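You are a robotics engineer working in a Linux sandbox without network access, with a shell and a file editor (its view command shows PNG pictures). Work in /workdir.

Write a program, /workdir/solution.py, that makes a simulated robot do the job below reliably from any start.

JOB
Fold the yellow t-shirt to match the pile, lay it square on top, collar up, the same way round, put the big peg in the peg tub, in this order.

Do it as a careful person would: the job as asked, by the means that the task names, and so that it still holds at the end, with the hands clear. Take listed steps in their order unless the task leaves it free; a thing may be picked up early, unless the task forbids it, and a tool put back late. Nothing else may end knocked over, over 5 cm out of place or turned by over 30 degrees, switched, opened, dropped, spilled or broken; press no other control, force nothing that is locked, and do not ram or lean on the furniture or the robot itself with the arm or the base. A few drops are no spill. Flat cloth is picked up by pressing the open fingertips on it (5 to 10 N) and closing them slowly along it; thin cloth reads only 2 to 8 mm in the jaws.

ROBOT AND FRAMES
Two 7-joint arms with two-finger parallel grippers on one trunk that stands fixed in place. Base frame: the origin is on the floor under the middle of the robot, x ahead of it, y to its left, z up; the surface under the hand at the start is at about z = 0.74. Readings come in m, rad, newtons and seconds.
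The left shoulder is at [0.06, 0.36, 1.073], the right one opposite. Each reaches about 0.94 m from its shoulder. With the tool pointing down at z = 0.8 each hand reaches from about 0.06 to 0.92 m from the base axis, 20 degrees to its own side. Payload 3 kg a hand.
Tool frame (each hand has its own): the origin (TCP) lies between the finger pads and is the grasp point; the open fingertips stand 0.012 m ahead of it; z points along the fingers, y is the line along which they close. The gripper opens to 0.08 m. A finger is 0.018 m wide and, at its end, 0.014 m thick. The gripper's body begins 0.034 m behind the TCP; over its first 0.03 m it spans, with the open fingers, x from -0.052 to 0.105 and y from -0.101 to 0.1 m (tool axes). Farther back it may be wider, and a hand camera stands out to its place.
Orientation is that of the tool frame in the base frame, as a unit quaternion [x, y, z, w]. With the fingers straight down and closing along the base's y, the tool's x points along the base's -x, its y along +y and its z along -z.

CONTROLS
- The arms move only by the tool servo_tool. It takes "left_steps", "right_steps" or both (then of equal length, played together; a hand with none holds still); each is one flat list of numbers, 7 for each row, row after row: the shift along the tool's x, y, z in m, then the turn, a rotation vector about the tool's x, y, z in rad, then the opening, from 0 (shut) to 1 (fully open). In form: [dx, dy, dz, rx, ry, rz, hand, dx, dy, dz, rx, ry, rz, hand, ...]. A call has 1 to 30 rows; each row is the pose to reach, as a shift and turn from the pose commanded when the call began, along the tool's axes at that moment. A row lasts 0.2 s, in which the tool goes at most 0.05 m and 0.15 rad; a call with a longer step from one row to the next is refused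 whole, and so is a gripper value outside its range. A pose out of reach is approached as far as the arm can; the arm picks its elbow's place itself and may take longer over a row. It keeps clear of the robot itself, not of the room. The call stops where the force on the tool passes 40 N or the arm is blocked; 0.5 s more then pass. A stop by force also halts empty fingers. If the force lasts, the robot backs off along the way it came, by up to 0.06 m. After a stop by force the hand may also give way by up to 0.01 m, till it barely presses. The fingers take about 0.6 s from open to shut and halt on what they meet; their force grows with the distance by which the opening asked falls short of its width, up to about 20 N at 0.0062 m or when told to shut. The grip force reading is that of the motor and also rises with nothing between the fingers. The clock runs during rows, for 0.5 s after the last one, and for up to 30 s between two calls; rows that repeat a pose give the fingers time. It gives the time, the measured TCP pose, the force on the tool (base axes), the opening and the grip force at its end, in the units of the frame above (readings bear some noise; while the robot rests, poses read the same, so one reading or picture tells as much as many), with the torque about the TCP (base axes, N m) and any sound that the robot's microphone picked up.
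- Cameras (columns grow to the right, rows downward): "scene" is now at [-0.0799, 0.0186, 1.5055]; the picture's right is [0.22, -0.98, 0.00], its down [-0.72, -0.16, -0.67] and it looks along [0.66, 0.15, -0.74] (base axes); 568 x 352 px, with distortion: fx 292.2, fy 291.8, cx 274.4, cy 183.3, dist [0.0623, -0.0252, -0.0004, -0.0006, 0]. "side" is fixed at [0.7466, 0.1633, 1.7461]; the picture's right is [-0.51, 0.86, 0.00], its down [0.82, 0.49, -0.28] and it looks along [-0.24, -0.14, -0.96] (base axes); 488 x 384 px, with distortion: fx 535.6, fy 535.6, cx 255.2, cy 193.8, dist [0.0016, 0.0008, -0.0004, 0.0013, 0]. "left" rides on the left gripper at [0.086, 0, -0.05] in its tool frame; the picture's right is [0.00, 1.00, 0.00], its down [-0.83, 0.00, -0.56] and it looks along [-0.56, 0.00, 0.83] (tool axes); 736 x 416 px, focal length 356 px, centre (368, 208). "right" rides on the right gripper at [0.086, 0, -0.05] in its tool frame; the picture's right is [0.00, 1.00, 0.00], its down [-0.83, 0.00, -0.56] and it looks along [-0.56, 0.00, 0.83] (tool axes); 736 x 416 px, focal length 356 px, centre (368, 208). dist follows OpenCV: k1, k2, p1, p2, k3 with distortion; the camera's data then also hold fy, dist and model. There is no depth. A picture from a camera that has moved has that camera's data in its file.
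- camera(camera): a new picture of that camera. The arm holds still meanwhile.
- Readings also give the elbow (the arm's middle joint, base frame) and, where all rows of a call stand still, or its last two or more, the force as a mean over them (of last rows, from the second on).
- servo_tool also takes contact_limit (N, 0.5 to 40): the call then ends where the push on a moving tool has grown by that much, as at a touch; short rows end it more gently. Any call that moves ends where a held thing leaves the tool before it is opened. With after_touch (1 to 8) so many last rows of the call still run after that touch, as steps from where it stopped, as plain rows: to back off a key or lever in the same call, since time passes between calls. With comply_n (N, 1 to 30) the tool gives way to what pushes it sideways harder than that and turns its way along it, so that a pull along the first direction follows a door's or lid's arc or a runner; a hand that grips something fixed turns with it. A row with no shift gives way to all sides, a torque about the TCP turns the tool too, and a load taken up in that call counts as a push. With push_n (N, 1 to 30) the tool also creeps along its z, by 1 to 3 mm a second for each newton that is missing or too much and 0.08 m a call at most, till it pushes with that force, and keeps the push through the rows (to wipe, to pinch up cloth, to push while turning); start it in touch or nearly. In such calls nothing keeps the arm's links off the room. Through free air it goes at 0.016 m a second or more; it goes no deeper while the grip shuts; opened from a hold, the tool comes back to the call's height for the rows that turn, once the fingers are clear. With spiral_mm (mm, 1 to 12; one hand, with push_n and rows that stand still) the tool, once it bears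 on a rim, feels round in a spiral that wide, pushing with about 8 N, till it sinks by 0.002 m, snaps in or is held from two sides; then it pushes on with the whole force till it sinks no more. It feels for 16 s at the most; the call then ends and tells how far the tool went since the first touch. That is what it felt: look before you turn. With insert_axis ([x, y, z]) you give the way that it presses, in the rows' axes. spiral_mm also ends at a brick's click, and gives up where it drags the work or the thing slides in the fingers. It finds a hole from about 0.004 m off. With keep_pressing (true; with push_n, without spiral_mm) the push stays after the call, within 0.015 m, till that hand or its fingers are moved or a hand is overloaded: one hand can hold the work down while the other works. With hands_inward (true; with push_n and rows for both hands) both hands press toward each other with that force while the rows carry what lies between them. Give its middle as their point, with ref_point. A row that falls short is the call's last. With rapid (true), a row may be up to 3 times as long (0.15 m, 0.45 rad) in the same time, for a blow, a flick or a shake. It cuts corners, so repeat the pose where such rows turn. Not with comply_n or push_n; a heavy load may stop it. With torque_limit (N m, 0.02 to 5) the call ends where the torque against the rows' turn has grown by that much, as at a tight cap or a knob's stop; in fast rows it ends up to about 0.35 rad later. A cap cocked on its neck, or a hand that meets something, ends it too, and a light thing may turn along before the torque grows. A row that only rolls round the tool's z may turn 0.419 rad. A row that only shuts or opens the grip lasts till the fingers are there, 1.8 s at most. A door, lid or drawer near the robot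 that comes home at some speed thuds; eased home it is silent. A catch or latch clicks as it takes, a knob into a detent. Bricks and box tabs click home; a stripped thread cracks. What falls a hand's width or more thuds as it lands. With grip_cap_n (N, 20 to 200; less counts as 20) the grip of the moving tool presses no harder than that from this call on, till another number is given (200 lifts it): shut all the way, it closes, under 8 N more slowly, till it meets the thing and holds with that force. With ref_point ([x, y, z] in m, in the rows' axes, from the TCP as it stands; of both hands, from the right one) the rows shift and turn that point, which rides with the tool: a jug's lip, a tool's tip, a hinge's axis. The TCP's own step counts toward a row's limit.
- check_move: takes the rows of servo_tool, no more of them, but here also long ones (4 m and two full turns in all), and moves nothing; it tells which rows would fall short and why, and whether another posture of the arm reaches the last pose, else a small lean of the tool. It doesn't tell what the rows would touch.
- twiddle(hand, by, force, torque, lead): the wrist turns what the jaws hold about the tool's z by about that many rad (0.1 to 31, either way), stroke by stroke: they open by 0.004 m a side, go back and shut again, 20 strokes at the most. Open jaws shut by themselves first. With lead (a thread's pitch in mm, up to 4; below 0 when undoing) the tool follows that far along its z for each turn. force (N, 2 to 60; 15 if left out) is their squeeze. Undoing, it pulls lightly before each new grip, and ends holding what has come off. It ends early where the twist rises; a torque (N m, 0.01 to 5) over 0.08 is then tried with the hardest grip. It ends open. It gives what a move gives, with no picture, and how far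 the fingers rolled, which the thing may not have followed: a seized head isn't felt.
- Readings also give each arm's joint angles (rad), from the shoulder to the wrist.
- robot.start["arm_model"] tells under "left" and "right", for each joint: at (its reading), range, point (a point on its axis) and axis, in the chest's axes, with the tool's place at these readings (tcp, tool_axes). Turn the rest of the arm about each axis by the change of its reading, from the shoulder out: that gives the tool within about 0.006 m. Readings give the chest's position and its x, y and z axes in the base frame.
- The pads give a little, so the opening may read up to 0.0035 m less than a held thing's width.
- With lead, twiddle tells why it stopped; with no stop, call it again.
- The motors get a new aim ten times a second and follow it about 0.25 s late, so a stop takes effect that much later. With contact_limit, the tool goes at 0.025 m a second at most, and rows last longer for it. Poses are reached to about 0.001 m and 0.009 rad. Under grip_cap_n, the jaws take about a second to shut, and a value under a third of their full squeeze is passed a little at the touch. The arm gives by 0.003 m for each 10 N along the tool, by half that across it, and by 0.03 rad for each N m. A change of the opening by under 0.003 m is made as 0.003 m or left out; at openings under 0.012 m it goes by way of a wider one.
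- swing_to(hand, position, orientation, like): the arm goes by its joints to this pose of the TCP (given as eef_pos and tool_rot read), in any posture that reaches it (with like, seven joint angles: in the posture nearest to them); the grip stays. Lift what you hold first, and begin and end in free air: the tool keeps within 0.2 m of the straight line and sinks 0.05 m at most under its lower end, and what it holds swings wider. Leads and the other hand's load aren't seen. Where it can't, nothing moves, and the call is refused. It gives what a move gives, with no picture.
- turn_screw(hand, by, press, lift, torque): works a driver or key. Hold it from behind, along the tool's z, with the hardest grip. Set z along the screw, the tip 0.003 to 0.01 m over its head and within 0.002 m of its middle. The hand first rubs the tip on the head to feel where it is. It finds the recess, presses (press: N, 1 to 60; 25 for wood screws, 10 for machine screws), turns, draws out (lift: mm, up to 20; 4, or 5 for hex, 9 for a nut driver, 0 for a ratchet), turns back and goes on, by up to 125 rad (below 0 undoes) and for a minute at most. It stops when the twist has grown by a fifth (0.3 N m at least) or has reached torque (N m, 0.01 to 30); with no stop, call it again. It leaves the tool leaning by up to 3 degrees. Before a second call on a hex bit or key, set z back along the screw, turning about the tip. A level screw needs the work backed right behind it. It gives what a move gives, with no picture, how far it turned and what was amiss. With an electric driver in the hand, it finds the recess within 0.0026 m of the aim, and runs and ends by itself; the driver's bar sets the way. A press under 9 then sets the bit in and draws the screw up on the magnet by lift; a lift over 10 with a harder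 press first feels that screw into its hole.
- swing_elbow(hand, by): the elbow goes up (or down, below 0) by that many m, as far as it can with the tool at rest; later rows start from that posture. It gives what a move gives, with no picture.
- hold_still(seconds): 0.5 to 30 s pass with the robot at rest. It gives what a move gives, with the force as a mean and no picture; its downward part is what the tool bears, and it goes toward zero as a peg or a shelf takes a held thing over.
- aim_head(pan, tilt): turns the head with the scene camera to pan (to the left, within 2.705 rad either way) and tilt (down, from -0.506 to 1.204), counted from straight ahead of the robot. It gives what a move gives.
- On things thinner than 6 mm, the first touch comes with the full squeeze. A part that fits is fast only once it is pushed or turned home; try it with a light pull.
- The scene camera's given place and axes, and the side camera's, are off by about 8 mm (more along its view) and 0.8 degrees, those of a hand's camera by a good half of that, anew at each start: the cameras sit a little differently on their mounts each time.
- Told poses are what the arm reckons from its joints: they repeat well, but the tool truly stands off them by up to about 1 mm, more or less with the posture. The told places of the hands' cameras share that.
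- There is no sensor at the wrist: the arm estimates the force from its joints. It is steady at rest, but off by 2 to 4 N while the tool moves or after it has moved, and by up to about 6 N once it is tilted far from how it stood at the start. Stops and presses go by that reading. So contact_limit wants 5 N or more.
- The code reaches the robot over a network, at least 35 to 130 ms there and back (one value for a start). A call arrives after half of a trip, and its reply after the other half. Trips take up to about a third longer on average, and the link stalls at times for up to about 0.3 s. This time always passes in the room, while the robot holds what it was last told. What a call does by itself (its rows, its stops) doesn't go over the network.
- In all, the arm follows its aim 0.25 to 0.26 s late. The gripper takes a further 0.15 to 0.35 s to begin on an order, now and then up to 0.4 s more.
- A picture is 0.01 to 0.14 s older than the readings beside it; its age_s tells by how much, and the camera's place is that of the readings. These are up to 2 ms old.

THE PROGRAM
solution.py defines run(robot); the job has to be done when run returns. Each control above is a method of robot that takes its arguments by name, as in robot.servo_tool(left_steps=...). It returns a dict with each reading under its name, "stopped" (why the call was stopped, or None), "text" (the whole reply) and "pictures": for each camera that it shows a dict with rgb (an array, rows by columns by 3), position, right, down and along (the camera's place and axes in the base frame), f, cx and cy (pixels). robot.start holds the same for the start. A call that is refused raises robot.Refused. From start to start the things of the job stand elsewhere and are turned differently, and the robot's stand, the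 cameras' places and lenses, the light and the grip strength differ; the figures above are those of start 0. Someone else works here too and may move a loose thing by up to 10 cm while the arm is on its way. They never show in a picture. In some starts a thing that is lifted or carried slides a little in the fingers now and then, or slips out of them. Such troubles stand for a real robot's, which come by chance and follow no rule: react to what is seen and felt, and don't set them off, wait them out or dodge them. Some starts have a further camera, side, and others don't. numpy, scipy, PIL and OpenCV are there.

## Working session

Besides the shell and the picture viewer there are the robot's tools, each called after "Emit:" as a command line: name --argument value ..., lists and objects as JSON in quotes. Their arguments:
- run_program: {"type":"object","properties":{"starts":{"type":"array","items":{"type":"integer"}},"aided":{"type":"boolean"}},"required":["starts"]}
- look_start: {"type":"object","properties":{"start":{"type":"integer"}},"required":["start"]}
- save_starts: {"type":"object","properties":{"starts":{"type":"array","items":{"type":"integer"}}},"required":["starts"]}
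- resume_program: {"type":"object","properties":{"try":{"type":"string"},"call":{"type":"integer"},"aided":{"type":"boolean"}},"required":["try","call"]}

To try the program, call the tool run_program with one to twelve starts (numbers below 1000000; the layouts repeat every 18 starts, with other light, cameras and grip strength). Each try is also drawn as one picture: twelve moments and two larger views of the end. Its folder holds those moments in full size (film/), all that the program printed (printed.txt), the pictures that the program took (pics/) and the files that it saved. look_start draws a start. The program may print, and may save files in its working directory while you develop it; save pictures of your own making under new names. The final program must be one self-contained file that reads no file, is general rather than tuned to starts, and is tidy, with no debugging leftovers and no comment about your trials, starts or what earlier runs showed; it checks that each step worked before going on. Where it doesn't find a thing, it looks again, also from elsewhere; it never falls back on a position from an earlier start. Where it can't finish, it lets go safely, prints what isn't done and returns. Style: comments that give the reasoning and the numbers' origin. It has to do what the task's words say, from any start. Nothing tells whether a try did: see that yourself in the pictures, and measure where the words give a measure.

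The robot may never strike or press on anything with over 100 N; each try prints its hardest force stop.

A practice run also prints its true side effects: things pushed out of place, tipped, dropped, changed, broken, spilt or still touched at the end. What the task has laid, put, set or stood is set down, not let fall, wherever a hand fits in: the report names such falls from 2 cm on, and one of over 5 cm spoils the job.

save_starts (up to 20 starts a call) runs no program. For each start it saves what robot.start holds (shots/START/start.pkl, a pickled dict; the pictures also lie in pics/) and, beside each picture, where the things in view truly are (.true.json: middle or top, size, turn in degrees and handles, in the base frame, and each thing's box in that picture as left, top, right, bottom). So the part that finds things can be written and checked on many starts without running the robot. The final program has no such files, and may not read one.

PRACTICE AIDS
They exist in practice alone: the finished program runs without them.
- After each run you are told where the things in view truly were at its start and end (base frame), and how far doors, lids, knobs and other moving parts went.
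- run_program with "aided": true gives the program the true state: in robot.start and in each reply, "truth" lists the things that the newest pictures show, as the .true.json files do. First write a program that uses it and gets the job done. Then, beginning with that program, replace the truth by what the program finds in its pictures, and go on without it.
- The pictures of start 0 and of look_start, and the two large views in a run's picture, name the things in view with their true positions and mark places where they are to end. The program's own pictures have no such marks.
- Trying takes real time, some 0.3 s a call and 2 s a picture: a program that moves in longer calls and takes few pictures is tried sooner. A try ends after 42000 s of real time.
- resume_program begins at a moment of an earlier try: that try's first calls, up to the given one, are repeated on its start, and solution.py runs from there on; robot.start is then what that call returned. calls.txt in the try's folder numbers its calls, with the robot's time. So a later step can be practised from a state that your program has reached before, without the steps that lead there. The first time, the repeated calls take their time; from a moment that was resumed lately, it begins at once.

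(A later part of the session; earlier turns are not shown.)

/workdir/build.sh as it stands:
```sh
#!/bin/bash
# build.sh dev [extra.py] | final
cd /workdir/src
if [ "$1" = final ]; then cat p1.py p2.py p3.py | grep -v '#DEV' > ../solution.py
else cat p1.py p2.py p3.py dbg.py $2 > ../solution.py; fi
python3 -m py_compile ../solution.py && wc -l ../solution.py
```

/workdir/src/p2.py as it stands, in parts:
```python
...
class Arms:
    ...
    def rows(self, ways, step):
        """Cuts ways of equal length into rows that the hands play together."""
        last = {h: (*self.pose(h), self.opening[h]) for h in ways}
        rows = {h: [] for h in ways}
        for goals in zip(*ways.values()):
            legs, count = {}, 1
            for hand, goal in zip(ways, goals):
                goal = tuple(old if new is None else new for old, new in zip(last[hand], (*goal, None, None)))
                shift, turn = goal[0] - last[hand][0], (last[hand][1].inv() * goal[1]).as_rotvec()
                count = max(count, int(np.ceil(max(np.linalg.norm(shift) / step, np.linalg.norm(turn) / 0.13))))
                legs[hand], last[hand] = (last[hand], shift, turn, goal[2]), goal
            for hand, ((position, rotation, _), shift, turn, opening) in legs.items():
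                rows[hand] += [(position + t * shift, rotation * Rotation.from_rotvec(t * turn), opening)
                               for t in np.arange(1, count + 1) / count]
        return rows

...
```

```bash
cd /workdir; grep -v "   T \[" runs/016_start10/log.txt | cut -c1-230 | sed 's/l \[[^|]*|//' | tail -62; grep -h "SETBACK\|refused" runs/016_*/log.txt
```

```text
[   5]    T big peg [0.6190 -0.0970 0.7480] -74.0000 0
[   5]    T peg tub [0.6300 -0.2200 0.7650] -90.0000 0
[   8]   swing t=11.7  r [ 0.42 -0.45  1.05] F[ 0 -1  0] o80.0 g0 q[-0.2 -0.5 -0.  -0. ]| 
[   8]    T big peg [0.6190 -0.0970 0.7480] -74.0000 0
[   8]    T peg tub [0.6300 -0.2200 0.7650] -90.0000 0
[   9]   swing t=13.1  r [ 0.42 -0.45  1.05] F[ 0 -2  1] o80.0 g0 q[-0.2 -0.5 -0.  -0. ]| 
[  10]    T big peg [0.6190 -0.0970 0.7480] -74.0000 0
[  10]    T peg tub [0.6300 -0.2200 0.7650] -90.0000 0
[  12]   swing t=16.1  r [ 0.42 -0.45  1.05] F[-1 -2  1] o80.0 g0 q[-0.2 -0.5 -0.  -0. ]| 
[  15]   swing t=20.4  r [ 0.56 -0.25  1.22] F[ 0 -2  0] o80.0 g0 q[ 0.3 -0.4 -0.  -0.2]| 
[  16]    T big peg [0.6190 -0.0970 0.7480] -74.0000 0
[  19]   swing t=25.6  r [ 0.58 -0.15  1.2 ] F[ 0 -3  1] o80.0 g0 q[0.3 0.3 0.  0.2]| 
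[  19]    T big peg [0.6190 -0.0970 0.7480] -74.0000 0
[  20]   swing t=27.1  r [ 0.5  -0.3   1.27] F[ 0 -1  1] o80.0 g0 q[ 0.2 -0.  -0.1  0.1]| 
[  21]    T big peg [0.6190 -0.0970 0.7480] -74.0000 0
[  21] table 0.2520 0.9620 -0.4520 0.8480
[  21] pile [0.4130 -0.1590] 0.0000 0.2140 0.1900 0.7800 print [-0.0238 0.0097] 0.0005
[  21] pile [0.4140 -0.1570] -0.0000 0.2160 0.1900 0.7750 print [-0.0245 0.0108] 0.0005
[  23]   swing t=29.5  r [ 0.62  -0.24   1.219] F[ 0 -1  2] o80.0 g0 q[ 0.2  0.4 -0.1  0.1]| 
[  23]    T big peg [0.6190 -0.0970 0.7480] -74.0000 0
[  23] peg [0.6200 -0.0969] -72.8972 tub [0.6311 -0.2203]
[  25]   swing t=32.7  r [ 0.62  -0.097  0.9  ] F[ 0 -2  1] o80.0 g0 q[ 0.4  0.5  0.  -0.1]| 
[  26]   move t=33.6  r [ 0.62  -0.097  0.85 ] F[-1  1  0] o50.1 g0 q[ 0.4  0.6  0.  -0.1]| 
[  27]    T big peg [0.6190 -0.0970 0.7480] -74.0000 0
[  27]    T peg tub [0.6300 -0.2200 0.7650] -90.0000 0
[  27] peg close [0.6165 -0.0969] -75.9635
[  28]   move t=35.2  r [ 0.617 -0.097  0.806] F[-1 -1  2] o40.0 g0 q[ 0.4  0.6  0.  -0.1]| 
[  29]   move t=37.6  r [ 0.617 -0.097  0.762] F[ 0 -2 -1] o40.0 g0 q[ 0.4  0.7  0.  -0.2]| 
[  32]   move t=40.5  r [ 0.616 -0.097  0.762] F[ 1 -1 -1] o16.5 g18 q[ 0.4  0.7  0.  -0.2]| 
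[  32] aside to [0.7500 -0.1100 0.7619]
[  34]   move t=42.4  r [ 0.749 -0.11   0.78 ] F[ 1 -2  0] o16.4 g17 q[ 0.3  1.1  0.1 -0.1]| 
[  36]   move t=43.7  r [ 0.75  -0.109  0.762] F[ 0 -1  3] o16.3 g17 q[ 0.3  1.1  0.1 -0.1]| 
[  37]   move t=45.5  r [ 0.75  -0.109  0.76 ] F[ 0 -1  0] o30.3 g0 q[ 0.3  1.1  0.1 -0.1]| 
[  38]   move t=46.9  r [ 0.751 -0.11   0.899] F[ 0 -1  1] o30.3 g0 q[ 0.3  0.9  0.1 -0. ]| 
[  40]   swing t=50.0  r [ 0.62 -0.24  1.22] F[ 2 -1  2] o30.3 g0 q[ 0.2  0.4 -0.   0.1]| 
[  41]   move t=51.9  r [ 0.62 -0.24  1.22] F[ 2 -1  1] o80.0 g0 q[ 0.2  0.4 -0.   0.1]| 
[  42]    T big peg [0.7480 -0.1090 0.7480] -72.0000 0
[  42] peg [0.7485 -0.1095] -71.5653 tub [0.6309 -0.2202]
[  43]   swing t=52.9  r [ 0.62 -0.24  1.22] F[ 2 -1  1] o80.0 g0 q[ 0.2  0.4 -0.   0.1]| 
[  43]    T big peg [0.7480 -0.1090 0.7480] -72.0000 0
[  43] peg [0.7472 -0.1098] -74.0546 tub [0.6307 -0.2202]
[  45]   swing t=56.2  r [ 0.747 -0.11   0.899] F[-1 -3  0] o80.0 g0 q[ 0.3  0.9  0.  -0. ]| 
[  46]   move t=57.7  r [ 0.747 -0.11   0.85 ] F[ 0 -2  1] o50.1 g0 q[ 0.3  0.9  0.  -0. ]| 
[  47]    T big peg [0.7480 -0.1090 0.7480] -72.0000 0
[  47]    T peg tub [0.6300 -0.2200 0.7650] -90.0000 0
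[  47] peg close [0.7473 -0.1089] -71.5650
[  48]   move t=58.9  r [ 0.748 -0.108  0.818] F[-1 -2  1] o42.1 g0 q[ 0.3  1.   0.  -0. ]| 
[  49]   move t=61.7  r [ 0.747 -0.109  0.762] F[-1 -3  1] o39.1 g0 q[ 0.3  1.1  0.  -0. ]| 
[  52]   move t=64.9  r [ 0.747 -0.109  0.762] F[-1 -3  1] o16.6 g17 q[ 0.3  1.1  0.  -0. ]| 
[  53]   move t=66.1  r [ 0.747 -0.109  0.829] F[ 1 -2  1] o16.6 g18 q[ 0.3  1.   0.  -0. ]| 
[  56]   move t=68.6  r [ 0.63 -0.22  0.84] F[-1 -2  1] o16.6 g18 q[ 0.   0.5  0.2 -0.2]| 
[  56]    T big peg [0.6310 -0.2190 0.8260] -16.0000 8
[  56]    T peg tub [0.6300 -0.2200 0.7650] -90.0000 0
[  56] tub close [0.6297 -0.2216]
[  60]   move t=72.6  r [ 0.632 -0.22   0.766] F[ 1 -1  0] o16.4 g17 q[ 0.1  0.6  0.2 -0.2]| stopped in row 2 (right hand): the force on the tool changed by as much as wa
[  62]   move t=74.6  r [ 0.632 -0.22   0.766] F[1 0 2] o30.4 g0 q[ 0.1  0.6  0.2 -0.2]| 
[  62]   move t=75.7  r [ 0.632 -0.219  0.901] F[-1 -2  0] o30.4 g0 q[ 0.   0.4  0.2 -0.1]| 
[  65]   swing t=80.2  r [ 0.62 -0.24  1.22] F[ 1 -1 -1] o30.4 g0 q[ 0.2  0.4 -0.   0.1]| 
[  67]   move t=82.6  r [ 0.62 -0.24  1.22] F[ 1 -1  0] o79.6 g0 q[ 0.2  0.4 -0.   0.1]| 
[  67]    T big peg [0.6320 -0.2210 0.7520] -17.0000 0
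[  67] peg [0.6402 -0.2223] -14.0362 tub [0.6316 -0.2204]
[  67] IN TUB
```

```bash
cd /workdir; ./build.sh dev
```

```text
1100 ../solution.py
```

Emit:
run_program --starts '[180,181,182,183,185,186,189,190,191,194,195,197]' --aided true

```text
start 180: the program crashed; ended at 59 s after 25 calls; force stops 0; side effects: school tee is still touched; picture: runs/017_start180/film.png
truly, at the start (base frame, m): yellow t-shirt middle [0.519, 0.344, 0.762], its own corners (two of the hem, then the upper outer ends) [[0.47, 0.318, 0.743], [0.523, 0.35, 0.742], [0.555, 0.283, 0.741], [0.47, 0.456, 0.742]], the middle of its top edge [0.563, 0.381, 0.742], 22% lying open; big peg middle [0.694, -0.053, 0.748], turned -11.0 degrees; peg tub top [0.65, -0.256, 0.744], turned 26.0 degrees; folded yellow t-shirt middle [0.41, -0.269, 0.771], turned -92.0 degrees; folded yellow t-shirt middle [0.409, -0.28, 0.75], turned -95.0 degrees; peg tub middle [0.65, -0.256, 0.765], turned 26.0 degrees
truly, at the end (base frame, m): yellow t-shirt middle [0.519, 0.344, 0.762], its own corners (two of the hem, then the upper outer ends) [[0.47, 0.318, 0.743], [0.523, 0.35, 0.742], [0.555, 0.283, 0.741], [0.463, 0.454, 0.743]], the middle of its top edge [0.563, 0.381, 0.742], 21% lying open; big peg middle [0.694, -0.053, 0.748], turned -11.0 degrees; peg tub top [0.65, -0.256, 0.744], turned 26.0 degrees; folded yellow t-shirt middle [0.41, -0.269, 0.771], turned -92.0 degrees; folded yellow t-shirt middle [0.409, -0.28, 0.75], turned -95.0 degrees; peg tub middle [0.65, -0.256, 0.765], turned 26.0 degrees
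Traceback (most recent call last):
  File "solution.py", line 1060, in run
    job.stack(*job.fold_sides(*job.spread()))
                               ~~~~~~~~~~^^
  File "solution.py", line 786, in spread
    self.lay_by_sleeves(self.draw_out(cloth, *farthest_corner(cloth, toward)))
                        ~~~~~~~~~~~~~^^^^^^^^^^^^^^^^^^^^^^^^^^^^^^^^^^^^^^^^
  File "solution.py", line 710, in draw_out
    arms.carry({"left": [(at(spot, 0.95),), ((x, y, 1.31), tool(OUTWARD["left"])), ((x, y + 0.08, 1.23),),
    ~~~~~~~~~~^^^^^^^^^^^^^^^^^^^^^^^^^^^^^^^^^^^^^^^^^^^^^^^^^^^^^^^^^^^^^^^^^^^^^^^^^^^^^^^^^^^^^^^^^^^^
  File "solution.py", line 466, in carry
    self.move(ways, step)
    ~~~~~~~~~^^^^^^^^^^^^
  File "solution.py", line 443, in move
    rows = self.rows(ways, step)
  File "solution.py", line 420, in rows
    shift, turn = goal[0] - last[hand][0], (last[hand][1].inv() * goal[1]).as_rotvec()
                  ~~~~~~~~^~~~~~~~~~~~~~~
TypeError: unsupported operand type(s) for -: 'tuple' and 'tuple'

start 181: the program crashed; ended at 49 s after 23 calls; force stops 0; side effects: school tee is still touched; picture: runs/017_start181/film.png
truly, at the start (base frame, m): yellow t-shirt middle [0.578, 0.22, 0.762], its own corners (two of the hem, then the upper outer ends) [[0.542, 0.178, 0.743], [0.579, 0.227, 0.742], [0.634, 0.178, 0.741], [0.49, 0.306, 0.741]], the middle of its top edge [0.605, 0.272, 0.742], 22% lying open; big peg middle [0.707, -0.155, 0.748], turned -16.0 degrees; peg tub top [0.68, -0.37, 0.744], turned -90.0 degrees; folded yellow t-shirt middle [0.459, -0.298, 0.771], turned -87.0 degrees; peg tub middle [0.68, -0.37, 0.765], turned -90.0 degrees; folded yellow t-shirt middle [0.46, -0.305, 0.75], turned -89.0 degrees
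truly, at the end (base frame, m): yellow t-shirt middle [0.577, 0.221, 0.762], its own corners (two of the hem, then the upper outer ends) [[0.542, 0.178, 0.743], [0.579, 0.227, 0.742], [0.634, 0.178, 0.741], [0.484, 0.3, 0.742]], the middle of its top edge [0.605, 0.272, 0.742], 21% lying open; big peg middle [0.707, -0.155, 0.748], turned -16.0 degrees; peg tub top [0.68, -0.37, 0.744], turned -90.0 degrees; folded yellow t-shirt middle [0.459, -0.298, 0.771], turned -87.0 degrees; folded yellow t-shirt middle [0.46, -0.305, 0.75], turned -89.0 degrees; peg tub middle [0.68, -0.37, 0.765], turned -90.0 degrees
Traceback (most recent call last):
  File "solution.py", line 1060, in run
    job.stack(*job.fold_sides(*job.spread()))
                               ~~~~~~~~~~^^
  File "solution.py", line 786, in spread
    self.lay_by_sleeves(self.draw_out(cloth, *farthest_corner(cloth, toward)))
                        ~~~~~~~~~~~~~^^^^^^^^^^^^^^^^^^^^^^^^^^^^^^^^^^^^^^^^
  File "solution.py", line 710, in draw_out
    arms.carry({"left": [(at(spot, 0.95),), ((x, y, 1.31), tool(OUTWARD["left"])), ((x, y + 0.08, 1.23),),
    ~~~~~~~~~~^^^^^^^^^^^^^^^^^^^^^^^^^^^^^^^^^^^^^^^^^^^^^^^^^^^^^^^^^^^^^^^^^^^^^^^^^^^^^^^^^^^^^^^^^^^^
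  File "solution.py", line 466, in carry
    self.move(ways, step)
    ~~~~~~~~~^^^^^^^^^^^^
  File "solution.py", line 443, in move
    rows = self.rows(ways, step)
  File "solution.py", line 420, in rows
    shift, turn = goal[0] - last[hand][0], (last[hand][1].inv() * goal[1]).as_rotvec()
                  ~~~~~~~~^~~~~~~~~~~~~~~
TypeError: unsupported operand type(s) for -: 'tuple' and 'tuple'

start 182: the program crashed; ended at 47 s after 23 calls; force stops 0; side effects: school tee is still touched; picture: runs/017_start182/film.png
truly, at the start (base frame, m): yellow t-shirt middle [0.553, 0.213, 0.762], its own corners (two of the hem, then the upper outer ends) [[0.5, 0.195, 0.743], [0.557, 0.218, 0.742], [0.578, 0.147, 0.741], [0.522, 0.332, 0.742]], the middle of its top edge [0.602, 0.242, 0.742], 22% lying open; big peg middle [0.589, -0.121, 0.748], turned 52.0 degrees; peg tub top [0.68, -0.42, 0.744], turned -90.0 degrees; folded yellow t-shirt middle [0.467, -0.334, 0.771], turned -84.0 degrees; folded yellow t-shirt middle [0.469, -0.339, 0.75], turned -87.0 degrees; peg tub middle [0.68, -0.42, 0.765], turned -90.0 degrees
truly, at the end (base frame, m): yellow t-shirt middle [0.553, 0.214, 0.762], its own corners (two of the hem, then the upper outer ends) [[0.5, 0.195, 0.743], [0.557, 0.218, 0.742], [0.578, 0.147, 0.741], [0.514, 0.33, 0.743]], the middle of its top edge [0.602, 0.242, 0.742], 21% lying open; big peg middle [0.589, -0.121, 0.748], turned 52.0 degrees; peg tub top [0.68, -0.42, 0.744], turned -90.0 degrees; folded yellow t-shirt middle [0.467, -0.334, 0.771], turned -84.0 degrees; folded yellow t-shirt middle [0.469, -0.339, 0.75], turned -87.0 degrees; peg tub middle [0.68, -0.42, 0.765], turned -90.0 degrees
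Traceback (most recent call last):
  File "solution.py", line 1060, in run
    job.stack(*job.fold_sides(*job.spread()))
                               ~~~~~~~~~~^^
  File "solution.py", line 786, in spread
    self.lay_by_sleeves(self.draw_out(cloth, *farthest_corner(cloth, toward)))
                        ~~~~~~~~~~~~~^^^^^^^^^^^^^^^^^^^^^^^^^^^^^^^^^^^^^^^^
  File "solution.py", line 710, in draw_out
    arms.carry({"left": [(at(spot, 0.95),), ((x, y, 1.31), tool(OUTWARD["left"])), ((x, y + 0.08, 1.23),),
    ~~~~~~~~~~^^^^^^^^^^^^^^^^^^^^^^^^^^^^^^^^^^^^^^^^^^^^^^^^^^^^^^^^^^^^^^^^^^^^^^^^^^^^^^^^^^^^^^^^^^^^
  File "solution.py", line 466, in carry
    self.move(ways, step)
    ~~~~~~~~~^^^^^^^^^^^^
  File "solution.py", line 443, in move
    rows = self.rows(ways, step)
  File "solution.py", line 420, in rows
    shift, turn = goal[0] - last[hand][0], (last[hand][1].inv() * goal[1]).as_rotvec()
                  ~~~~~~~~^~~~~~~~~~~~~~~
TypeError: unsupported operand type(s) for -: 'tuple' and 'tuple'

start 183: the program crashed; ended at 48 s after 23 calls; force stops 0; side effects: school tee is still touched; picture: runs/017_start183/film.png
truly, at the start (base frame, m): yellow t-shirt middle [0.387, 0.136, 0.762], its own corners (two of the hem, then the upper outer ends) [[0.332, 0.128, 0.743], [0.392, 0.14, 0.742], [0.4, 0.067, 0.741], [0.379, 0.259, 0.742]], the middle of its top edge [0.441, 0.156, 0.742], 22% lying open; big peg middle [0.76, -0.246, 0.748], turned -3.0 degrees; peg tub top [0.58, -0.47, 0.744], turned -90.0 degrees; folded yellow t-shirt middle [0.364, -0.337, 0.771], turned -88.0 degrees; folded yellow t-shirt middle [0.364, -0.345, 0.75], turned -91.0 degrees; peg tub middle [0.58, -0.47, 0.765], turned -90.0 degrees
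truly, at the end (base frame, m): yellow t-shirt middle [0.386, 0.137, 0.762], its own corners (two of the hem, then the upper outer ends) [[0.331, 0.128, 0.743], [0.392, 0.14, 0.742], [0.4, 0.067, 0.741], [0.365, 0.258, 0.742]], the middle of its top edge [0.441, 0.156, 0.742], 21% lying open; big peg middle [0.76, -0.246, 0.748], turned -3.0 degrees; peg tub top [0.58, -0.47, 0.744], turned -90.0 degrees; folded yellow t-shirt middle [0.364, -0.337, 0.771], turned -88.0 degrees; folded yellow t-shirt middle [0.364, -0.345, 0.75], turned -91.0 degrees; peg tub middle [0.58, -0.47, 0.765], turned -90.0 degrees
Traceback (most recent call last):
  File "solution.py", line 1060, in run
    job.stack(*job.fold_sides(*job.spread()))
                               ~~~~~~~~~~^^
  File "solution.py", line 786, in spread
    self.lay_by_sleeves(self.draw_out(cloth, *farthest_corner(cloth, toward)))
                        ~~~~~~~~~~~~~^^^^^^^^^^^^^^^^^^^^^^^^^^^^^^^^^^^^^^^^
  File "solution.py", line 710, in draw_out
    arms.carry({"left": [(at(spot, 0.95),), ((x, y, 1.31), tool(OUTWARD["left"])), ((x, y + 0.08, 1.23),),
    ~~~~~~~~~~^^^^^^^^^^^^^^^^^^^^^^^^^^^^^^^^^^^^^^^^^^^^^^^^^^^^^^^^^^^^^^^^^^^^^^^^^^^^^^^^^^^^^^^^^^^^
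  File "solution.py", line 466, in carry
    self.move(ways, step)
    ~~~~~~~~~^^^^^^^^^^^^
  File "solution.py", line 443, in move
    rows = self.rows(ways, step)
  File "solution.py", line 420, in rows
    shift, turn = goal[0] - last[hand][0], (last[hand][1].inv() * goal[1]).as_rotvec()
                  ~~~~~~~~^~~~~~~~~~~~~~~
TypeError: unsupported operand type(s) for -: 'tuple' and 'tuple'

start 185: the program crashed; ended at 44 s after 23 calls; force stops 0; side effects: school tee is still touched; picture: runs/017_start185/film.png
truly, at the start (base frame, m): yellow t-shirt middle [0.539, 0.324, 0.762], its own corners (two of the hem, then the upper outer ends) [[0.485, 0.312, 0.743], [0.544, 0.329, 0.742], [0.559, 0.257, 0.741], [0.518, 0.446, 0.742]], the middle of its top edge [0.591, 0.35, 0.742], 22% lying open; big peg middle [0.831, -0.209, 0.748], turned 159.0 degrees; peg tub top [0.73, -0.32, 0.744], turned -90.0 degrees; folded yellow t-shirt middle [0.52, -0.198, 0.771], turned -88.0 degrees; folded yellow t-shirt middle [0.52, -0.205, 0.75], turned -90.0 degrees; peg tub middle [0.73, -0.32, 0.765], turned -90.0 degrees
truly, at the end (base frame, m): yellow t-shirt middle [0.539, 0.325, 0.762], its own corners (two of the hem, then the upper outer ends) [[0.485, 0.312, 0.743], [0.544, 0.329, 0.742], [0.559, 0.257, 0.741], [0.509, 0.444, 0.743]], the middle of its top edge [0.591, 0.35, 0.742], 22% lying open; big peg middle [0.831, -0.209, 0.748], turned 159.0 degrees; peg tub top [0.73, -0.32, 0.744], turned -90.0 degrees; folded yellow t-shirt middle [0.52, -0.198, 0.771], turned -88.0 degrees; folded yellow t-shirt middle [0.52, -0.205, 0.75], turned -90.0 degrees; peg tub middle [0.73, -0.32, 0.765], turned -90.0 degrees
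Traceback (most recent call last):
  File "solution.py", line 1060, in run
    job.stack(*job.fold_sides(*job.spread()))
                               ~~~~~~~~~~^^
  File "solution.py", line 786, in spread
    self.lay_by_sleeves(self.draw_out(cloth, *farthest_corner(cloth, toward)))
                        ~~~~~~~~~~~~~^^^^^^^^^^^^^^^^^^^^^^^^^^^^^^^^^^^^^^^^
  File "solution.py", line 710, in draw_out
    arms.carry({"left": [(at(spot, 0.95),), ((x, y, 1.31), tool(OUTWARD["left"])), ((x, y + 0.08, 1.23),),
    ~~~~~~~~~~^^^^^^^^^^^^^^^^^^^^^^^^^^^^^^^^^^^^^^^^^^^^^^^^^^^^^^^^^^^^^^^^^^^^^^^^^^^^^^^^^^^^^^^^^^^^
  File "solution.py", line 466, in carry
    self.move(ways, step)
    ~~~~~~~~~^^^^^^^^^^^^
  File "solution.py", line 443, in move
    rows = self.rows(ways, step)
  File "solution.py", line 420, in rows
    shift, turn = goal[0] - last[hand][0], (last[hand][1].inv() * goal[1]).as_rotvec()
                  ~~~~~~~~^~~~~~~~~~~~~~~
TypeError: unsupported operand type(s) for -: 'tuple' and 'tuple'

start 186: the program crashed; ended at 100 s after 49 calls; force stops 0; side effects: school tee is still touched; picture: runs/017_start186/film.png
truly, at the start (base frame, m): yellow t-shirt middle [0.501, 0.388, 0.762], its own corners (two of the hem, then the upper outer ends) [[0.452, 0.36, 0.743], [0.504, 0.394, 0.742], [0.539, 0.329, 0.741], [0.447, 0.499, 0.742]], the middle of its top edge [0.543, 0.427, 0.742], 22% lying open; big peg middle [0.761, 0.064, 0.748], turned -83.0 degrees; peg tub top [0.68, -0.27, 0.744], turned -90.0 degrees; folded yellow t-shirt middle [0.46, -0.225, 0.771], turned -85.0 degrees; folded yellow t-shirt middle [0.462, -0.23, 0.75], turned -88.0 degrees; peg tub middle [0.68, -0.27, 0.765], turned -90.0 degrees
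truly, at the end (base frame, m): yellow t-shirt middle [0.501, 0.389, 0.762], its own corners (two of the hem, then the upper outer ends) [[0.452, 0.36, 0.743], [0.504, 0.394, 0.742], [0.539, 0.329, 0.741], [0.438, 0.493, 0.743]], the middle of its top edge [0.543, 0.427, 0.742], 21% lying open; big peg middle [0.752, -0.111, 0.748], turned -21.0 degrees; peg tub top [0.68, -0.27, 0.744], turned -90.0 degrees; folded yellow t-shirt middle [0.46, -0.225, 0.771], turned -85.0 degrees; folded yellow t-shirt middle [0.462, -0.23, 0.75], turned -88.0 degrees; peg tub middle [0.68, -0.27, 0.765], turned -90.0 degrees
Traceback (most recent call last):
  File "solution.py", line 1060, in run
    job.stack(*job.fold_sides(*job.spread()))
                               ~~~~~~~~~~^^
  File "solution.py", line 786, in spread
    self.lay_by_sleeves(self.draw_out(cloth, *farthest_corner(cloth, toward)))
                        ~~~~~~~~~~~~~^^^^^^^^^^^^^^^^^^^^^^^^^^^^^^^^^^^^^^^^
  File "solution.py", line 710, in draw_out
    arms.carry({"left": [(at(spot, 0.95),), ((x, y, 1.31), tool(OUTWARD["left"])), ((x, y + 0.08, 1.23),),
    ~~~~~~~~~~^^^^^^^^^^^^^^^^^^^^^^^^^^^^^^^^^^^^^^^^^^^^^^^^^^^^^^^^^^^^^^^^^^^^^^^^^^^^^^^^^^^^^^^^^^^^
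  File "solution.py", line 466, in carry
    self.move(ways, step)
    ~~~~~~~~~^^^^^^^^^^^^
  File "solution.py", line 443, in move
    rows = self.rows(ways, step)
  File "solution.py", line 420, in rows
    shift, turn = goal[0] - last[hand][0], (last[hand][1].inv() * goal[1]).as_rotvec()
                  ~~~~~~~~^~~~~~~~~~~~~~~
TypeError: unsupported operand type(s) for -: 'tuple' and 'tuple'

start 189: the program crashed; ended at 68 s after 36 calls; force stops 0; side effects: school tee is still touched; picture: runs/017_start189/film.png
truly, at the start (base frame, m): yellow t-shirt middle [0.433, 0.315, 0.762], its own corners (two of the hem, then the upper outer ends) [[0.382, 0.292, 0.743], [0.437, 0.32, 0.742], [0.464, 0.252, 0.741], [0.39, 0.43, 0.742]], the middle of its top edge [0.479, 0.349, 0.742], 22% lying open; big peg middle [0.616, -0.028, 0.748], turned 124.0 degrees; peg tub top [0.58, -0.37, 0.744], turned -90.0 degrees; folded yellow t-shirt middle [0.403, -0.166, 0.771], turned -103.0 degrees; folded yellow t-shirt middle [0.399, -0.176, 0.75], turned -106.0 degrees; peg tub middle [0.58, -0.37, 0.765], turned -90.0 degrees
truly, at the end (base frame, m): yellow t-shirt middle [0.433, 0.315, 0.762], its own corners (two of the hem, then the upper outer ends) [[0.382, 0.292, 0.743], [0.437, 0.321, 0.742], [0.464, 0.252, 0.741], [0.38, 0.426, 0.744]], the middle of its top edge [0.479, 0.349, 0.742], 21% lying open; big peg middle [0.671, -0.11, 0.748], turned 122.0 degrees; peg tub top [0.58, -0.37, 0.744], turned -90.0 degrees; peg tub middle [0.58, -0.37, 0.765], turned -90.0 degrees; folded yellow t-shirt middle [0.403, -0.166, 0.771], turned -103.0 degrees; folded yellow t-shirt middle [0.399, -0.176, 0.75], turned -106.0 degrees
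Traceback (most recent call last):
  File "solution.py", line 1060, in run
    job.stack(*job.fold_sides(*job.spread()))
                               ~~~~~~~~~~^^
  File "solution.py", line 786, in spread
    self.lay_by_sleeves(self.draw_out(cloth, *farthest_corner(cloth, toward)))
                        ~~~~~~~~~~~~~^^^^^^^^^^^^^^^^^^^^^^^^^^^^^^^^^^^^^^^^
  File "solution.py", line 710, in draw_out
    arms.carry({"left": [(at(spot, 0.95),), ((x, y, 1.31), tool(OUTWARD["left"])), ((x, y + 0.08, 1.23),),
    ~~~~~~~~~~^^^^^^^^^^^^^^^^^^^^^^^^^^^^^^^^^^^^^^^^^^^^^^^^^^^^^^^^^^^^^^^^^^^^^^^^^^^^^^^^^^^^^^^^^^^^
  File "solution.py", line 466, in carry
    self.move(ways, step)
    ~~~~~~~~~^^^^^^^^^^^^
  File "solution.py", line 443, in move
    rows = self.rows(ways, step)
  File "solution.py", line 420, in rows
    shift, turn = goal[0] - last[hand][0], (last[hand][1].inv() * goal[1]).as_rotvec()
                  ~~~~~~~~^~~~~~~~~~~~~~~
TypeError: unsupported operand type(s) for -: 'tuple' and 'tuple'

start 190: the program crashed; ended at 68 s after 36 calls; force stops 0; side effects: school tee is still touched; picture: runs/017_start190/film.png
truly, at the start (base frame, m): yellow t-shirt middle [0.501, 0.436, 0.762], its own corners (two of the hem, then the upper outer ends) [[0.452, 0.409, 0.743], [0.504, 0.442, 0.742], [0.538, 0.377, 0.741], [0.448, 0.547, 0.742]], the middle of its top edge [0.544, 0.474, 0.742], 22% lying open; big peg middle [0.619, -0.097, 0.748], turned -74.0 degrees; peg tub top [0.63, -0.22, 0.744], turned -90.0 degrees; peg tub middle [0.63, -0.22, 0.765], turned -90.0 degrees; folded yellow t-shirt middle [0.415, -0.152, 0.771], turned -91.0 degrees; folded yellow t-shirt middle [0.413, -0.161, 0.75], turned -93.0 degrees
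truly, at the end (base frame, m): yellow t-shirt middle [0.501, 0.437, 0.762], its own corners (two of the hem, then the upper outer ends) [[0.452, 0.409, 0.743], [0.504, 0.442, 0.742], [0.538, 0.377, 0.741], [0.444, 0.543, 0.741]], the middle of its top edge [0.544, 0.474, 0.742], 22% lying open; big peg middle [0.748, -0.11, 0.748], turned -74.0 degrees; peg tub top [0.63, -0.22, 0.744], turned -90.0 degrees; folded yellow t-shirt middle [0.415, -0.152, 0.771], turned -91.0 degrees; folded yellow t-shirt middle [0.413, -0.161, 0.75], turned -93.0 degrees; peg tub middle [0.63, -0.22, 0.765], turned -90.0 degrees
Traceback (most recent call last):
  File "solution.py", line 1060, in run
    job.stack(*job.fold_sides(*job.spread()))
                               ~~~~~~~~~~^^
  File "solution.py", line 786, in spread
    self.lay_by_sleeves(self.draw_out(cloth, *farthest_corner(cloth, toward)))
                        ~~~~~~~~~~~~~^^^^^^^^^^^^^^^^^^^^^^^^^^^^^^^^^^^^^^^^
  File "solution.py", line 710, in draw_out
    arms.carry({"left": [(at(spot, 0.95),), ((x, y, 1.31), tool(OUTWARD["left"])), ((x, y + 0.08, 1.23),),
    ~~~~~~~~~~^^^^^^^^^^^^^^^^^^^^^^^^^^^^^^^^^^^^^^^^^^^^^^^^^^^^^^^^^^^^^^^^^^^^^^^^^^^^^^^^^^^^^^^^^^^^
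  File "solution.py", line 466, in carry
    self.move(ways, step)
    ~~~~~~~~~^^^^^^^^^^^^
  File "solution.py", line 443, in move
    rows = self.rows(ways, step)
  File "solution.py", line 420, in rows
    shift, turn = goal[0] - last[hand][0], (last[hand][1].inv() * goal[1]).as_rotvec()
                  ~~~~~~~~^~~~~~~~~~~~~~~
TypeError: unsupported operand type(s) for -: 'tuple' and 'tuple'

start 191: the program crashed; ended at 56 s after 25 calls; force stops 0; side effects: school tee is still touched; picture: runs/017_start191/film.png
truly, at the start (base frame, m): yellow t-shirt middle [0.56, 0.16, 0.762], its own corners (two of the hem, then the upper outer ends) [[0.521, 0.12, 0.743], [0.562, 0.167, 0.742], [0.613, 0.114, 0.741], [0.478, 0.252, 0.742]], the middle of its top edge [0.591, 0.209, 0.742], 22% lying open; big peg middle [0.563, -0.169, 0.748], turned -4.0 degrees; peg tub top [0.63, -0.47, 0.744], turned -90.0 degrees; folded yellow t-shirt middle [0.403, -0.406, 0.771], turned -88.0 degrees; folded yellow t-shirt middle [0.402, -0.414, 0.75], turned -90.0 degrees; peg tub middle [0.63, -0.47, 0.765], turned -90.0 degrees
truly, at the end (base frame, m): yellow t-shirt middle [0.56, 0.161, 0.762], its own corners (two of the hem, then the upper outer ends) [[0.521, 0.12, 0.743], [0.562, 0.167, 0.742], [0.613, 0.114, 0.741], [0.475, 0.248, 0.746]], the middle of its top edge [0.591, 0.209, 0.742], 21% lying open; big peg middle [0.563, -0.169, 0.748], turned -4.0 degrees; peg tub top [0.63, -0.47, 0.744], turned -90.0 degrees; folded yellow t-shirt middle [0.403, -0.406, 0.771], turned -88.0 degrees; folded yellow t-shirt middle [0.402, -0.414, 0.75], turned -90.0 degrees; peg tub middle [0.63, -0.47, 0.765], turned -90.0 degrees
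Traceback (most recent call last):
  File "solution.py", line 1060, in run
    job.stack(*job.fold_sides(*job.spread()))
                               ~~~~~~~~~~^^
  File "solution.py", line 786, in spread
    self.lay_by_sleeves(self.draw_out(cloth, *farthest_corner(cloth, toward)))
                        ~~~~~~~~~~~~~^^^^^^^^^^^^^^^^^^^^^^^^^^^^^^^^^^^^^^^^
  File "solution.py", line 710, in draw_out
    arms.carry({"left": [(at(spot, 0.95),), ((x, y, 1.31), tool(OUTWARD["left"])), ((x, y + 0.08, 1.23),),
    ~~~~~~~~~~^^^^^^^^^^^^^^^^^^^^^^^^^^^^^^^^^^^^^^^^^^^^^^^^^^^^^^^^^^^^^^^^^^^^^^^^^^^^^^^^^^^^^^^^^^^^
  File "solution.py", line 466, in carry
    self.move(ways, step)
    ~~~~~~~~~^^^^^^^^^^^^
  File "solution.py", line 443, in move
    rows = self.rows(ways, step)
  File "solution.py", line 420, in rows
    shift, turn = goal[0] - last[hand][0], (last[hand][1].inv() * goal[1]).as_rotvec()
                  ~~~~~~~~^~~~~~~~~~~~~~~
TypeError: unsupported operand type(s) for -: 'tuple' and 'tuple'

start 194: the program crashed; ended at 72 s after 38 calls; force stops 0; side effects: school tee is still touched; picture: runs/017_start194/film.png
truly, at the start (base frame, m): yellow t-shirt middle [0.398, 0.307, 0.762], its own corners (two of the hem, then the upper outer ends) [[0.347, 0.284, 0.743], [0.402, 0.312, 0.742], [0.429, 0.244, 0.741], [0.356, 0.423, 0.742]], the middle of its top edge [0.444, 0.341, 0.742], 22% lying open; big peg middle [0.676, 0.022, 0.748], turned -56.0 degrees; peg tub top [0.58, -0.27, 0.744], turned -90.0 degrees; folded yellow t-shirt middle [0.367, -0.24, 0.771], turned -83.0 degrees; peg tub middle [0.58, -0.27, 0.765], turned -90.0 degrees; folded yellow t-shirt middle [0.369, -0.244, 0.75], turned -86.0 degrees
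truly, at the end (base frame, m): yellow t-shirt middle [0.398, 0.307, 0.762], its own corners (two of the hem, then the upper outer ends) [[0.347, 0.284, 0.743], [0.402, 0.312, 0.742], [0.429, 0.244, 0.741], [0.347, 0.419, 0.742]], the middle of its top edge [0.444, 0.341, 0.742], 21% lying open; big peg middle [0.67, -0.111, 0.748], turned -22.0 degrees; peg tub top [0.58, -0.27, 0.744], turned -90.0 degrees; folded yellow t-shirt middle [0.367, -0.24, 0.771], turned -83.0 degrees; folded yellow t-shirt middle [0.369, -0.244, 0.75], turned -86.0 degrees; peg tub middle [0.58, -0.27, 0.765], turned -90.0 degrees
Traceback (most recent call last):
  File "solution.py", line 1060, in run
    job.stack(*job.fold_sides(*job.spread()))
                               ~~~~~~~~~~^^
  File "solution.py", line 786, in spread
    self.lay_by_sleeves(self.draw_out(cloth, *farthest_corner(cloth, toward)))
                        ~~~~~~~~~~~~~^^^^^^^^^^^^^^^^^^^^^^^^^^^^^^^^^^^^^^^^
  File "solution.py", line 710, in draw_out
    arms.carry({"left": [(at(spot, 0.95),), ((x, y, 1.31), tool(OUTWARD["left"])), ((x, y + 0.08, 1.23),),
    ~~~~~~~~~~^^^^^^^^^^^^^^^^^^^^^^^^^^^^^^^^^^^^^^^^^^^^^^^^^^^^^^^^^^^^^^^^^^^^^^^^^^^^^^^^^^^^^^^^^^^^
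  File "solution.py", line 466, in carry
    self.move(ways, step)
    ~~~~~~~~~^^^^^^^^^^^^
  File "solution.py", line 443, in move
    rows = self.rows(ways, step)
  File "solution.py", line 420, in rows
    shift, turn = goal[0] - last[hand][0], (last[hand][1].inv() * goal[1]).as_rotvec()
                  ~~~~~~~~^~~~~~~~~~~~~~~
TypeError: unsupported operand type(s) for -: 'tuple' and 'tuple'

start 195: the program crashed; ended at 69 s after 38 calls; force stops 0; side effects: school tee is still touched; picture: runs/017_start195/film.png
truly, at the start (base frame, m): yellow t-shirt middle [0.392, 0.218, 0.762], its own corners (two of the hem, then the upper outer ends) [[0.341, 0.197, 0.743], [0.397, 0.223, 0.742], [0.422, 0.154, 0.741], [0.354, 0.335, 0.742]], the middle of its top edge [0.44, 0.25, 0.742], 22% lying open; big peg middle [0.593, -0.014, 0.748], turned -164.0 degrees; peg tub top [0.58, -0.37, 0.744], turned -90.0 degrees; peg tub middle [0.58, -0.37, 0.765], turned -90.0 degrees; folded yellow t-shirt middle [0.369, -0.32, 0.771], turned -88.0 degrees; folded yellow t-shirt middle [0.368, -0.327, 0.75], turned -90.0 degrees
truly, at the end (base frame, m): yellow t-shirt middle [0.393, 0.218, 0.762], its own corners (two of the hem, then the upper outer ends) [[0.341, 0.197, 0.743], [0.397, 0.223, 0.742], [0.422, 0.154, 0.741], [0.346, 0.33, 0.745]], the middle of its top edge [0.44, 0.25, 0.742], 21% lying open; big peg middle [0.609, -0.111, 0.748], turned -163.0 degrees; peg tub top [0.58, -0.37, 0.744], turned -90.0 degrees; folded yellow t-shirt middle [0.369, -0.32, 0.771], turned -88.0 degrees; folded yellow t-shirt middle [0.368, -0.327, 0.75], turned -90.0 degrees; peg tub middle [0.58, -0.37, 0.765], turned -90.0 degrees
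Traceback (most recent call last):
  File "solution.py", line 1060, in run
    job.stack(*job.fold_sides(*job.spread()))
                               ~~~~~~~~~~^^
  File "solution.py", line 786, in spread
    self.lay_by_sleeves(self.draw_out(cloth, *farthest_corner(cloth, toward)))
                        ~~~~~~~~~~~~~^^^^^^^^^^^^^^^^^^^^^^^^^^^^^^^^^^^^^^^^
  File "solution.py", line 710, in draw_out
    arms.carry({"left": [(at(spot, 0.95),), ((x, y, 1.31), tool(OUTWARD["left"])), ((x, y + 0.08, 1.23),),
    ~~~~~~~~~~^^^^^^^^^^^^^^^^^^^^^^^^^^^^^^^^^^^^^^^^^^^^^^^^^^^^^^^^^^^^^^^^^^^^^^^^^^^^^^^^^^^^^^^^^^^^
  File "solution.py", line 466, in carry
    self.move(ways, step)
    ~~~~~~~~~^^^^^^^^^^^^
  File "solution.py", line 443, in move
    rows = self.rows(ways, step)
  File "solution.py", line 420, in rows
    shift, turn = goal[0] - last[hand][0], (last[hand][1].inv() * goal[1]).as_rotvec()
                  ~~~~~~~~^~~~~~~~~~~~~~~
TypeError: unsupported operand type(s) for -: 'tuple' and 'tuple'

start 197: the program crashed; ended at 48 s after 25 calls; force stops 0; side effects: school tee is still touched; picture: runs/017_start197/film.png
truly, at the start (base frame, m): yellow t-shirt middle [0.626, 0.284, 0.762], its own corners (two of the hem, then the upper outer ends) [[0.572, 0.272, 0.743], [0.632, 0.288, 0.742], [0.645, 0.216, 0.741], [0.609, 0.405, 0.742]], the middle of its top edge [0.679, 0.308, 0.742], 22% lying open; big peg middle [0.811, -0.098, 0.748], turned -65.0 degrees; peg tub top [0.73, -0.32, 0.744], turned -90.0 degrees
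truly, at the end (base frame, m): yellow t-shirt middle [0.627, 0.284, 0.762], its own corners (two of the hem, then the upper outer ends) [[0.572, 0.272, 0.743], [0.632, 0.288, 0.742], [0.645, 0.216, 0.741], [0.6, 0.405, 0.744]], the middle of its top edge [0.679, 0.308, 0.742], 22% lying open; big peg middle [0.811, -0.098, 0.748], turned -65.0 degrees; peg tub top [0.73, -0.32, 0.744], turned -90.0 degrees; folded yellow t-shirt middle [0.52, -0.155, 0.771], turned -87.0 degrees; folded yellow t-shirt middle [0.52, -0.162, 0.75], turned -90.0 degrees; peg tub middle [0.73, -0.32, 0.765], turned -90.0 degrees
Traceback (most recent call last):
  File "solution.py", line 1060, in run
    job.stack(*job.fold_sides(*job.spread()))
                               ~~~~~~~~~~^^
  File "solution.py", line 786, in spread
    self.lay_by_sleeves(self.draw_out(cloth, *farthest_corner(cloth, toward)))
                        ~~~~~~~~~~~~~^^^^^^^^^^^^^^^^^^^^^^^^^^^^^^^^^^^^^^^^
  File "solution.py", line 710, in draw_out
    arms.carry({"left": [(at(spot, 0.95),), ((x, y, 1.31), tool(OUTWARD["left"])), ((x, y + 0.08, 1.23),),
    ~~~~~~~~~~^^^^^^^^^^^^^^^^^^^^^^^^^^^^^^^^^^^^^^^^^^^^^^^^^^^^^^^^^^^^^^^^^^^^^^^^^^^^^^^^^^^^^^^^^^^^
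  File "solution.py", line 466, in carry
    self.move(ways, step)
    ~~~~~~~~~^^^^^^^^^^^^
  File "solution.py", line 443, in move
    rows = self.rows(ways, step)
  File "solution.py", line 420, in rows
    shift, turn = goal[0] - last[hand][0], (last[hand][1].inv() * goal[1]).as_rotvec()
                  ~~~~~~~~^~~~~~~~~~~~~~~
TypeError: unsupported operand type(s) for -: 'tuple' and 'tuple'
```

```bash
cd /workdir; python3 - <<'E'
s=open('src/p2.py').read()
s=s.replace('''                goal = tuple(old if new is None else new for old, new in zip(last[hand], (*goal, None, None)))
''','''                goal = [old if new is None else new for old, new in zip(last[hand], (*goal, None, None))]
                goal[0] = np.asarray(goal[0], float)
''')
open('src/p2.py','w').write(s)
E
./build.sh dev; grep -v "   T \[" runs/017_start186/log.txt | cut -c1-250 | sed 's/l \[[^|]*|//' | sed -n 10,48p
```

```text
1101 ../solution.py
[  20]   swing t=32.7  r [ 0.501 -0.3    1.27 ] F[-1 -2  1] o79.9 g0 q[ 0.2 -0.  -0.   0.1]| 
[  21] table 0.2980 0.9600 -0.5020 0.7980
[  21] pile [0.4554 -0.2320] 5.7106 0.2177 0.1873 0.7800 print [-0.0228 0.0113] 0.0004
[  21] pile [0.4555 -0.2300] 4.7636 0.2192 0.1892 0.7740 print [-0.0223 0.0084] 0.0004
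[  23]   swing t=35.8  r [ 0.62 -0.24  1.22] F[-1 -1  0] o79.9 g0 q[ 0.2  0.4 -0.   0.1]| 
[  23] peg [0.7597 0.0606] -85.9143 tub [0.6789 -0.2724]
[  25]   swing t=39.0  r [0.76 0.06 0.9 ] F[ 1 -1 -1] o79.9 g0 q[0.5 0.9 0.  0.1]| 
[  26]   move t=40.5  r [0.759 0.06  0.85 ] F[ 2 -1 -1] o50.0 g0 q[0.5 1.  0.  0.1]| 
[  26] peg close [0.7604 0.0635] -83.6597
[  27]   move t=41.7  r [0.76  0.064 0.81 ] F[ 3 -1  0] o40.1 g0 q[0.5 1.1 0.  0.1]| 
[  29]   move t=44.9  r [0.761 0.064 0.767] F[ 2 -2  0] o40.1 g0 q[0.5 1.2 0.  0.1]| 
[  31]   move t=48.7  r [0.762 0.064 0.77 ] F[ 0 -2  6] o0.0 g24 q[0.5 1.2 0.  0.1]| 
[  31] SETBACK the fingers missed the peg
[  33]   move t=51.3  r [0.761 0.064 0.766] F[ 2  0 -2] o35.0 g0 q[0.5 1.2 0.  0.1]| 
[  33]   move t=52.5  r [0.761 0.063 0.899] F[ 3  0 -2] o35.0 g0 q[0.5 0.9 0.1 0.1]| 
[  35]   swing t=55.2  r [ 0.62 -0.24  1.22] F[-1 -1  0] o35.0 g0 q[ 0.2  0.4 -0.   0.1]| 
[  36]   move t=57.6  r [ 0.62 -0.24  1.22] F[ 0 -1  1] o79.6 g0 q[ 0.2  0.4 -0.   0.1]| 
[  37] peg [0.7720 0.0620] 90.0000 tub [0.6789 -0.2725]
[  39]   swing t=60.5  r [0.773 0.062 0.901] F[ 1  0 -2] o79.6 g0 q[0.5 1.  0.  0.1]| 
[  39]   move t=61.6  r [0.771 0.062 0.85 ] F[ 2 -1 -1] o62.2 g0 q[0.5 1.1 0.  0.1]| 
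[  40] peg close [0.7720 0.0640] 90.0000
[  41]   move t=63.0  r [0.771 0.064 0.81 ] F[ 3 -1  0] o40.1 g0 q[0.5 1.1 0.  0.1]| 
[  42]   move t=65.4  r [0.772 0.064 0.765] F[ 2  1 -1] o40.1 g0 q[0.5 1.2 0.  0.1]| 
[  44]   move t=68.7  r [0.772 0.064 0.765] F[ 2  0 -1] o16.0 g18 q[0.5 1.2 0.  0.1]| 
[  44] aside to [0.7500 -0.1100 0.7570]
[  47]   move t=71.6  r [ 0.751 -0.11   0.78 ] F[ 2  0 -1] o16.0 g18 q[ 0.2  1.   0.2 -0.2]| 
[  49]   move t=73.1  r [ 0.75  -0.111  0.766] F[ 2 -1  0] o16.0 g17 q[ 0.2  1.   0.2 -0.2]| stopped in row 1 (right hand): the force on the tool changed by as much as was asked; the 
[  50]   move t=75.1  r [ 0.75  -0.111  0.765] F[ 4 -2 -2] o29.9 g0 q[ 0.2  1.   0.2 -0.2]| 
[  51]   move t=77.1  r [ 0.75  -0.11   0.899] F[ 1 -1 -1] o29.9 g0 q[ 0.2  0.8  0.2 -0.2]| 
[  53]   swing t=81.4  r [ 0.62  -0.24   1.219] F[ 0 -2 -1] o29.9 g0 q[0.2 0.4 0.  0.1]| 
[  55]   move t=83.8  r [ 0.62  -0.24   1.219] F[ 0 -1  1] o79.6 g0 q[0.2 0.4 0.  0.1]| 
[  55] peg [0.7514 -0.1136] -21.8014 tub [0.6791 -0.2722]
[  55] CHECKPOINT spread t=83.8
[  57]   swing t=87.5  r [ 0.42  -0.449  1.05 ] F[3 0 1] o79.6 g0 q[-0.2 -0.5 -0.  -0. ]| 
[  59]   swing t=91.2  r [ 0.42  -0.449  1.049] F[ 1 -1 -1] o79.6 g0 q[-0.2 -0.5 -0.  -0. ]| 
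[  60] hem score 0.0045
[  62]   swing t=94.6  r [ 0.42  -0.449  1.049] F[ 1 -1  0] o79.6 g0 q[-0.2 -0.5 -0.  -0. ]| 
[  65]   move t=96.2  r [ 0.42  -0.449  1.049] F[ 1 -1  0] o79.6 g0 q[-0.2 -0.5 -0.  -0. ]| 
[  74]   move t=97.8  r [ 0.42  -0.45   1.049] F[ 1 -1  0] o79.6 g0 q[-0.2 -0.5 -0.  -0. ]| 
```

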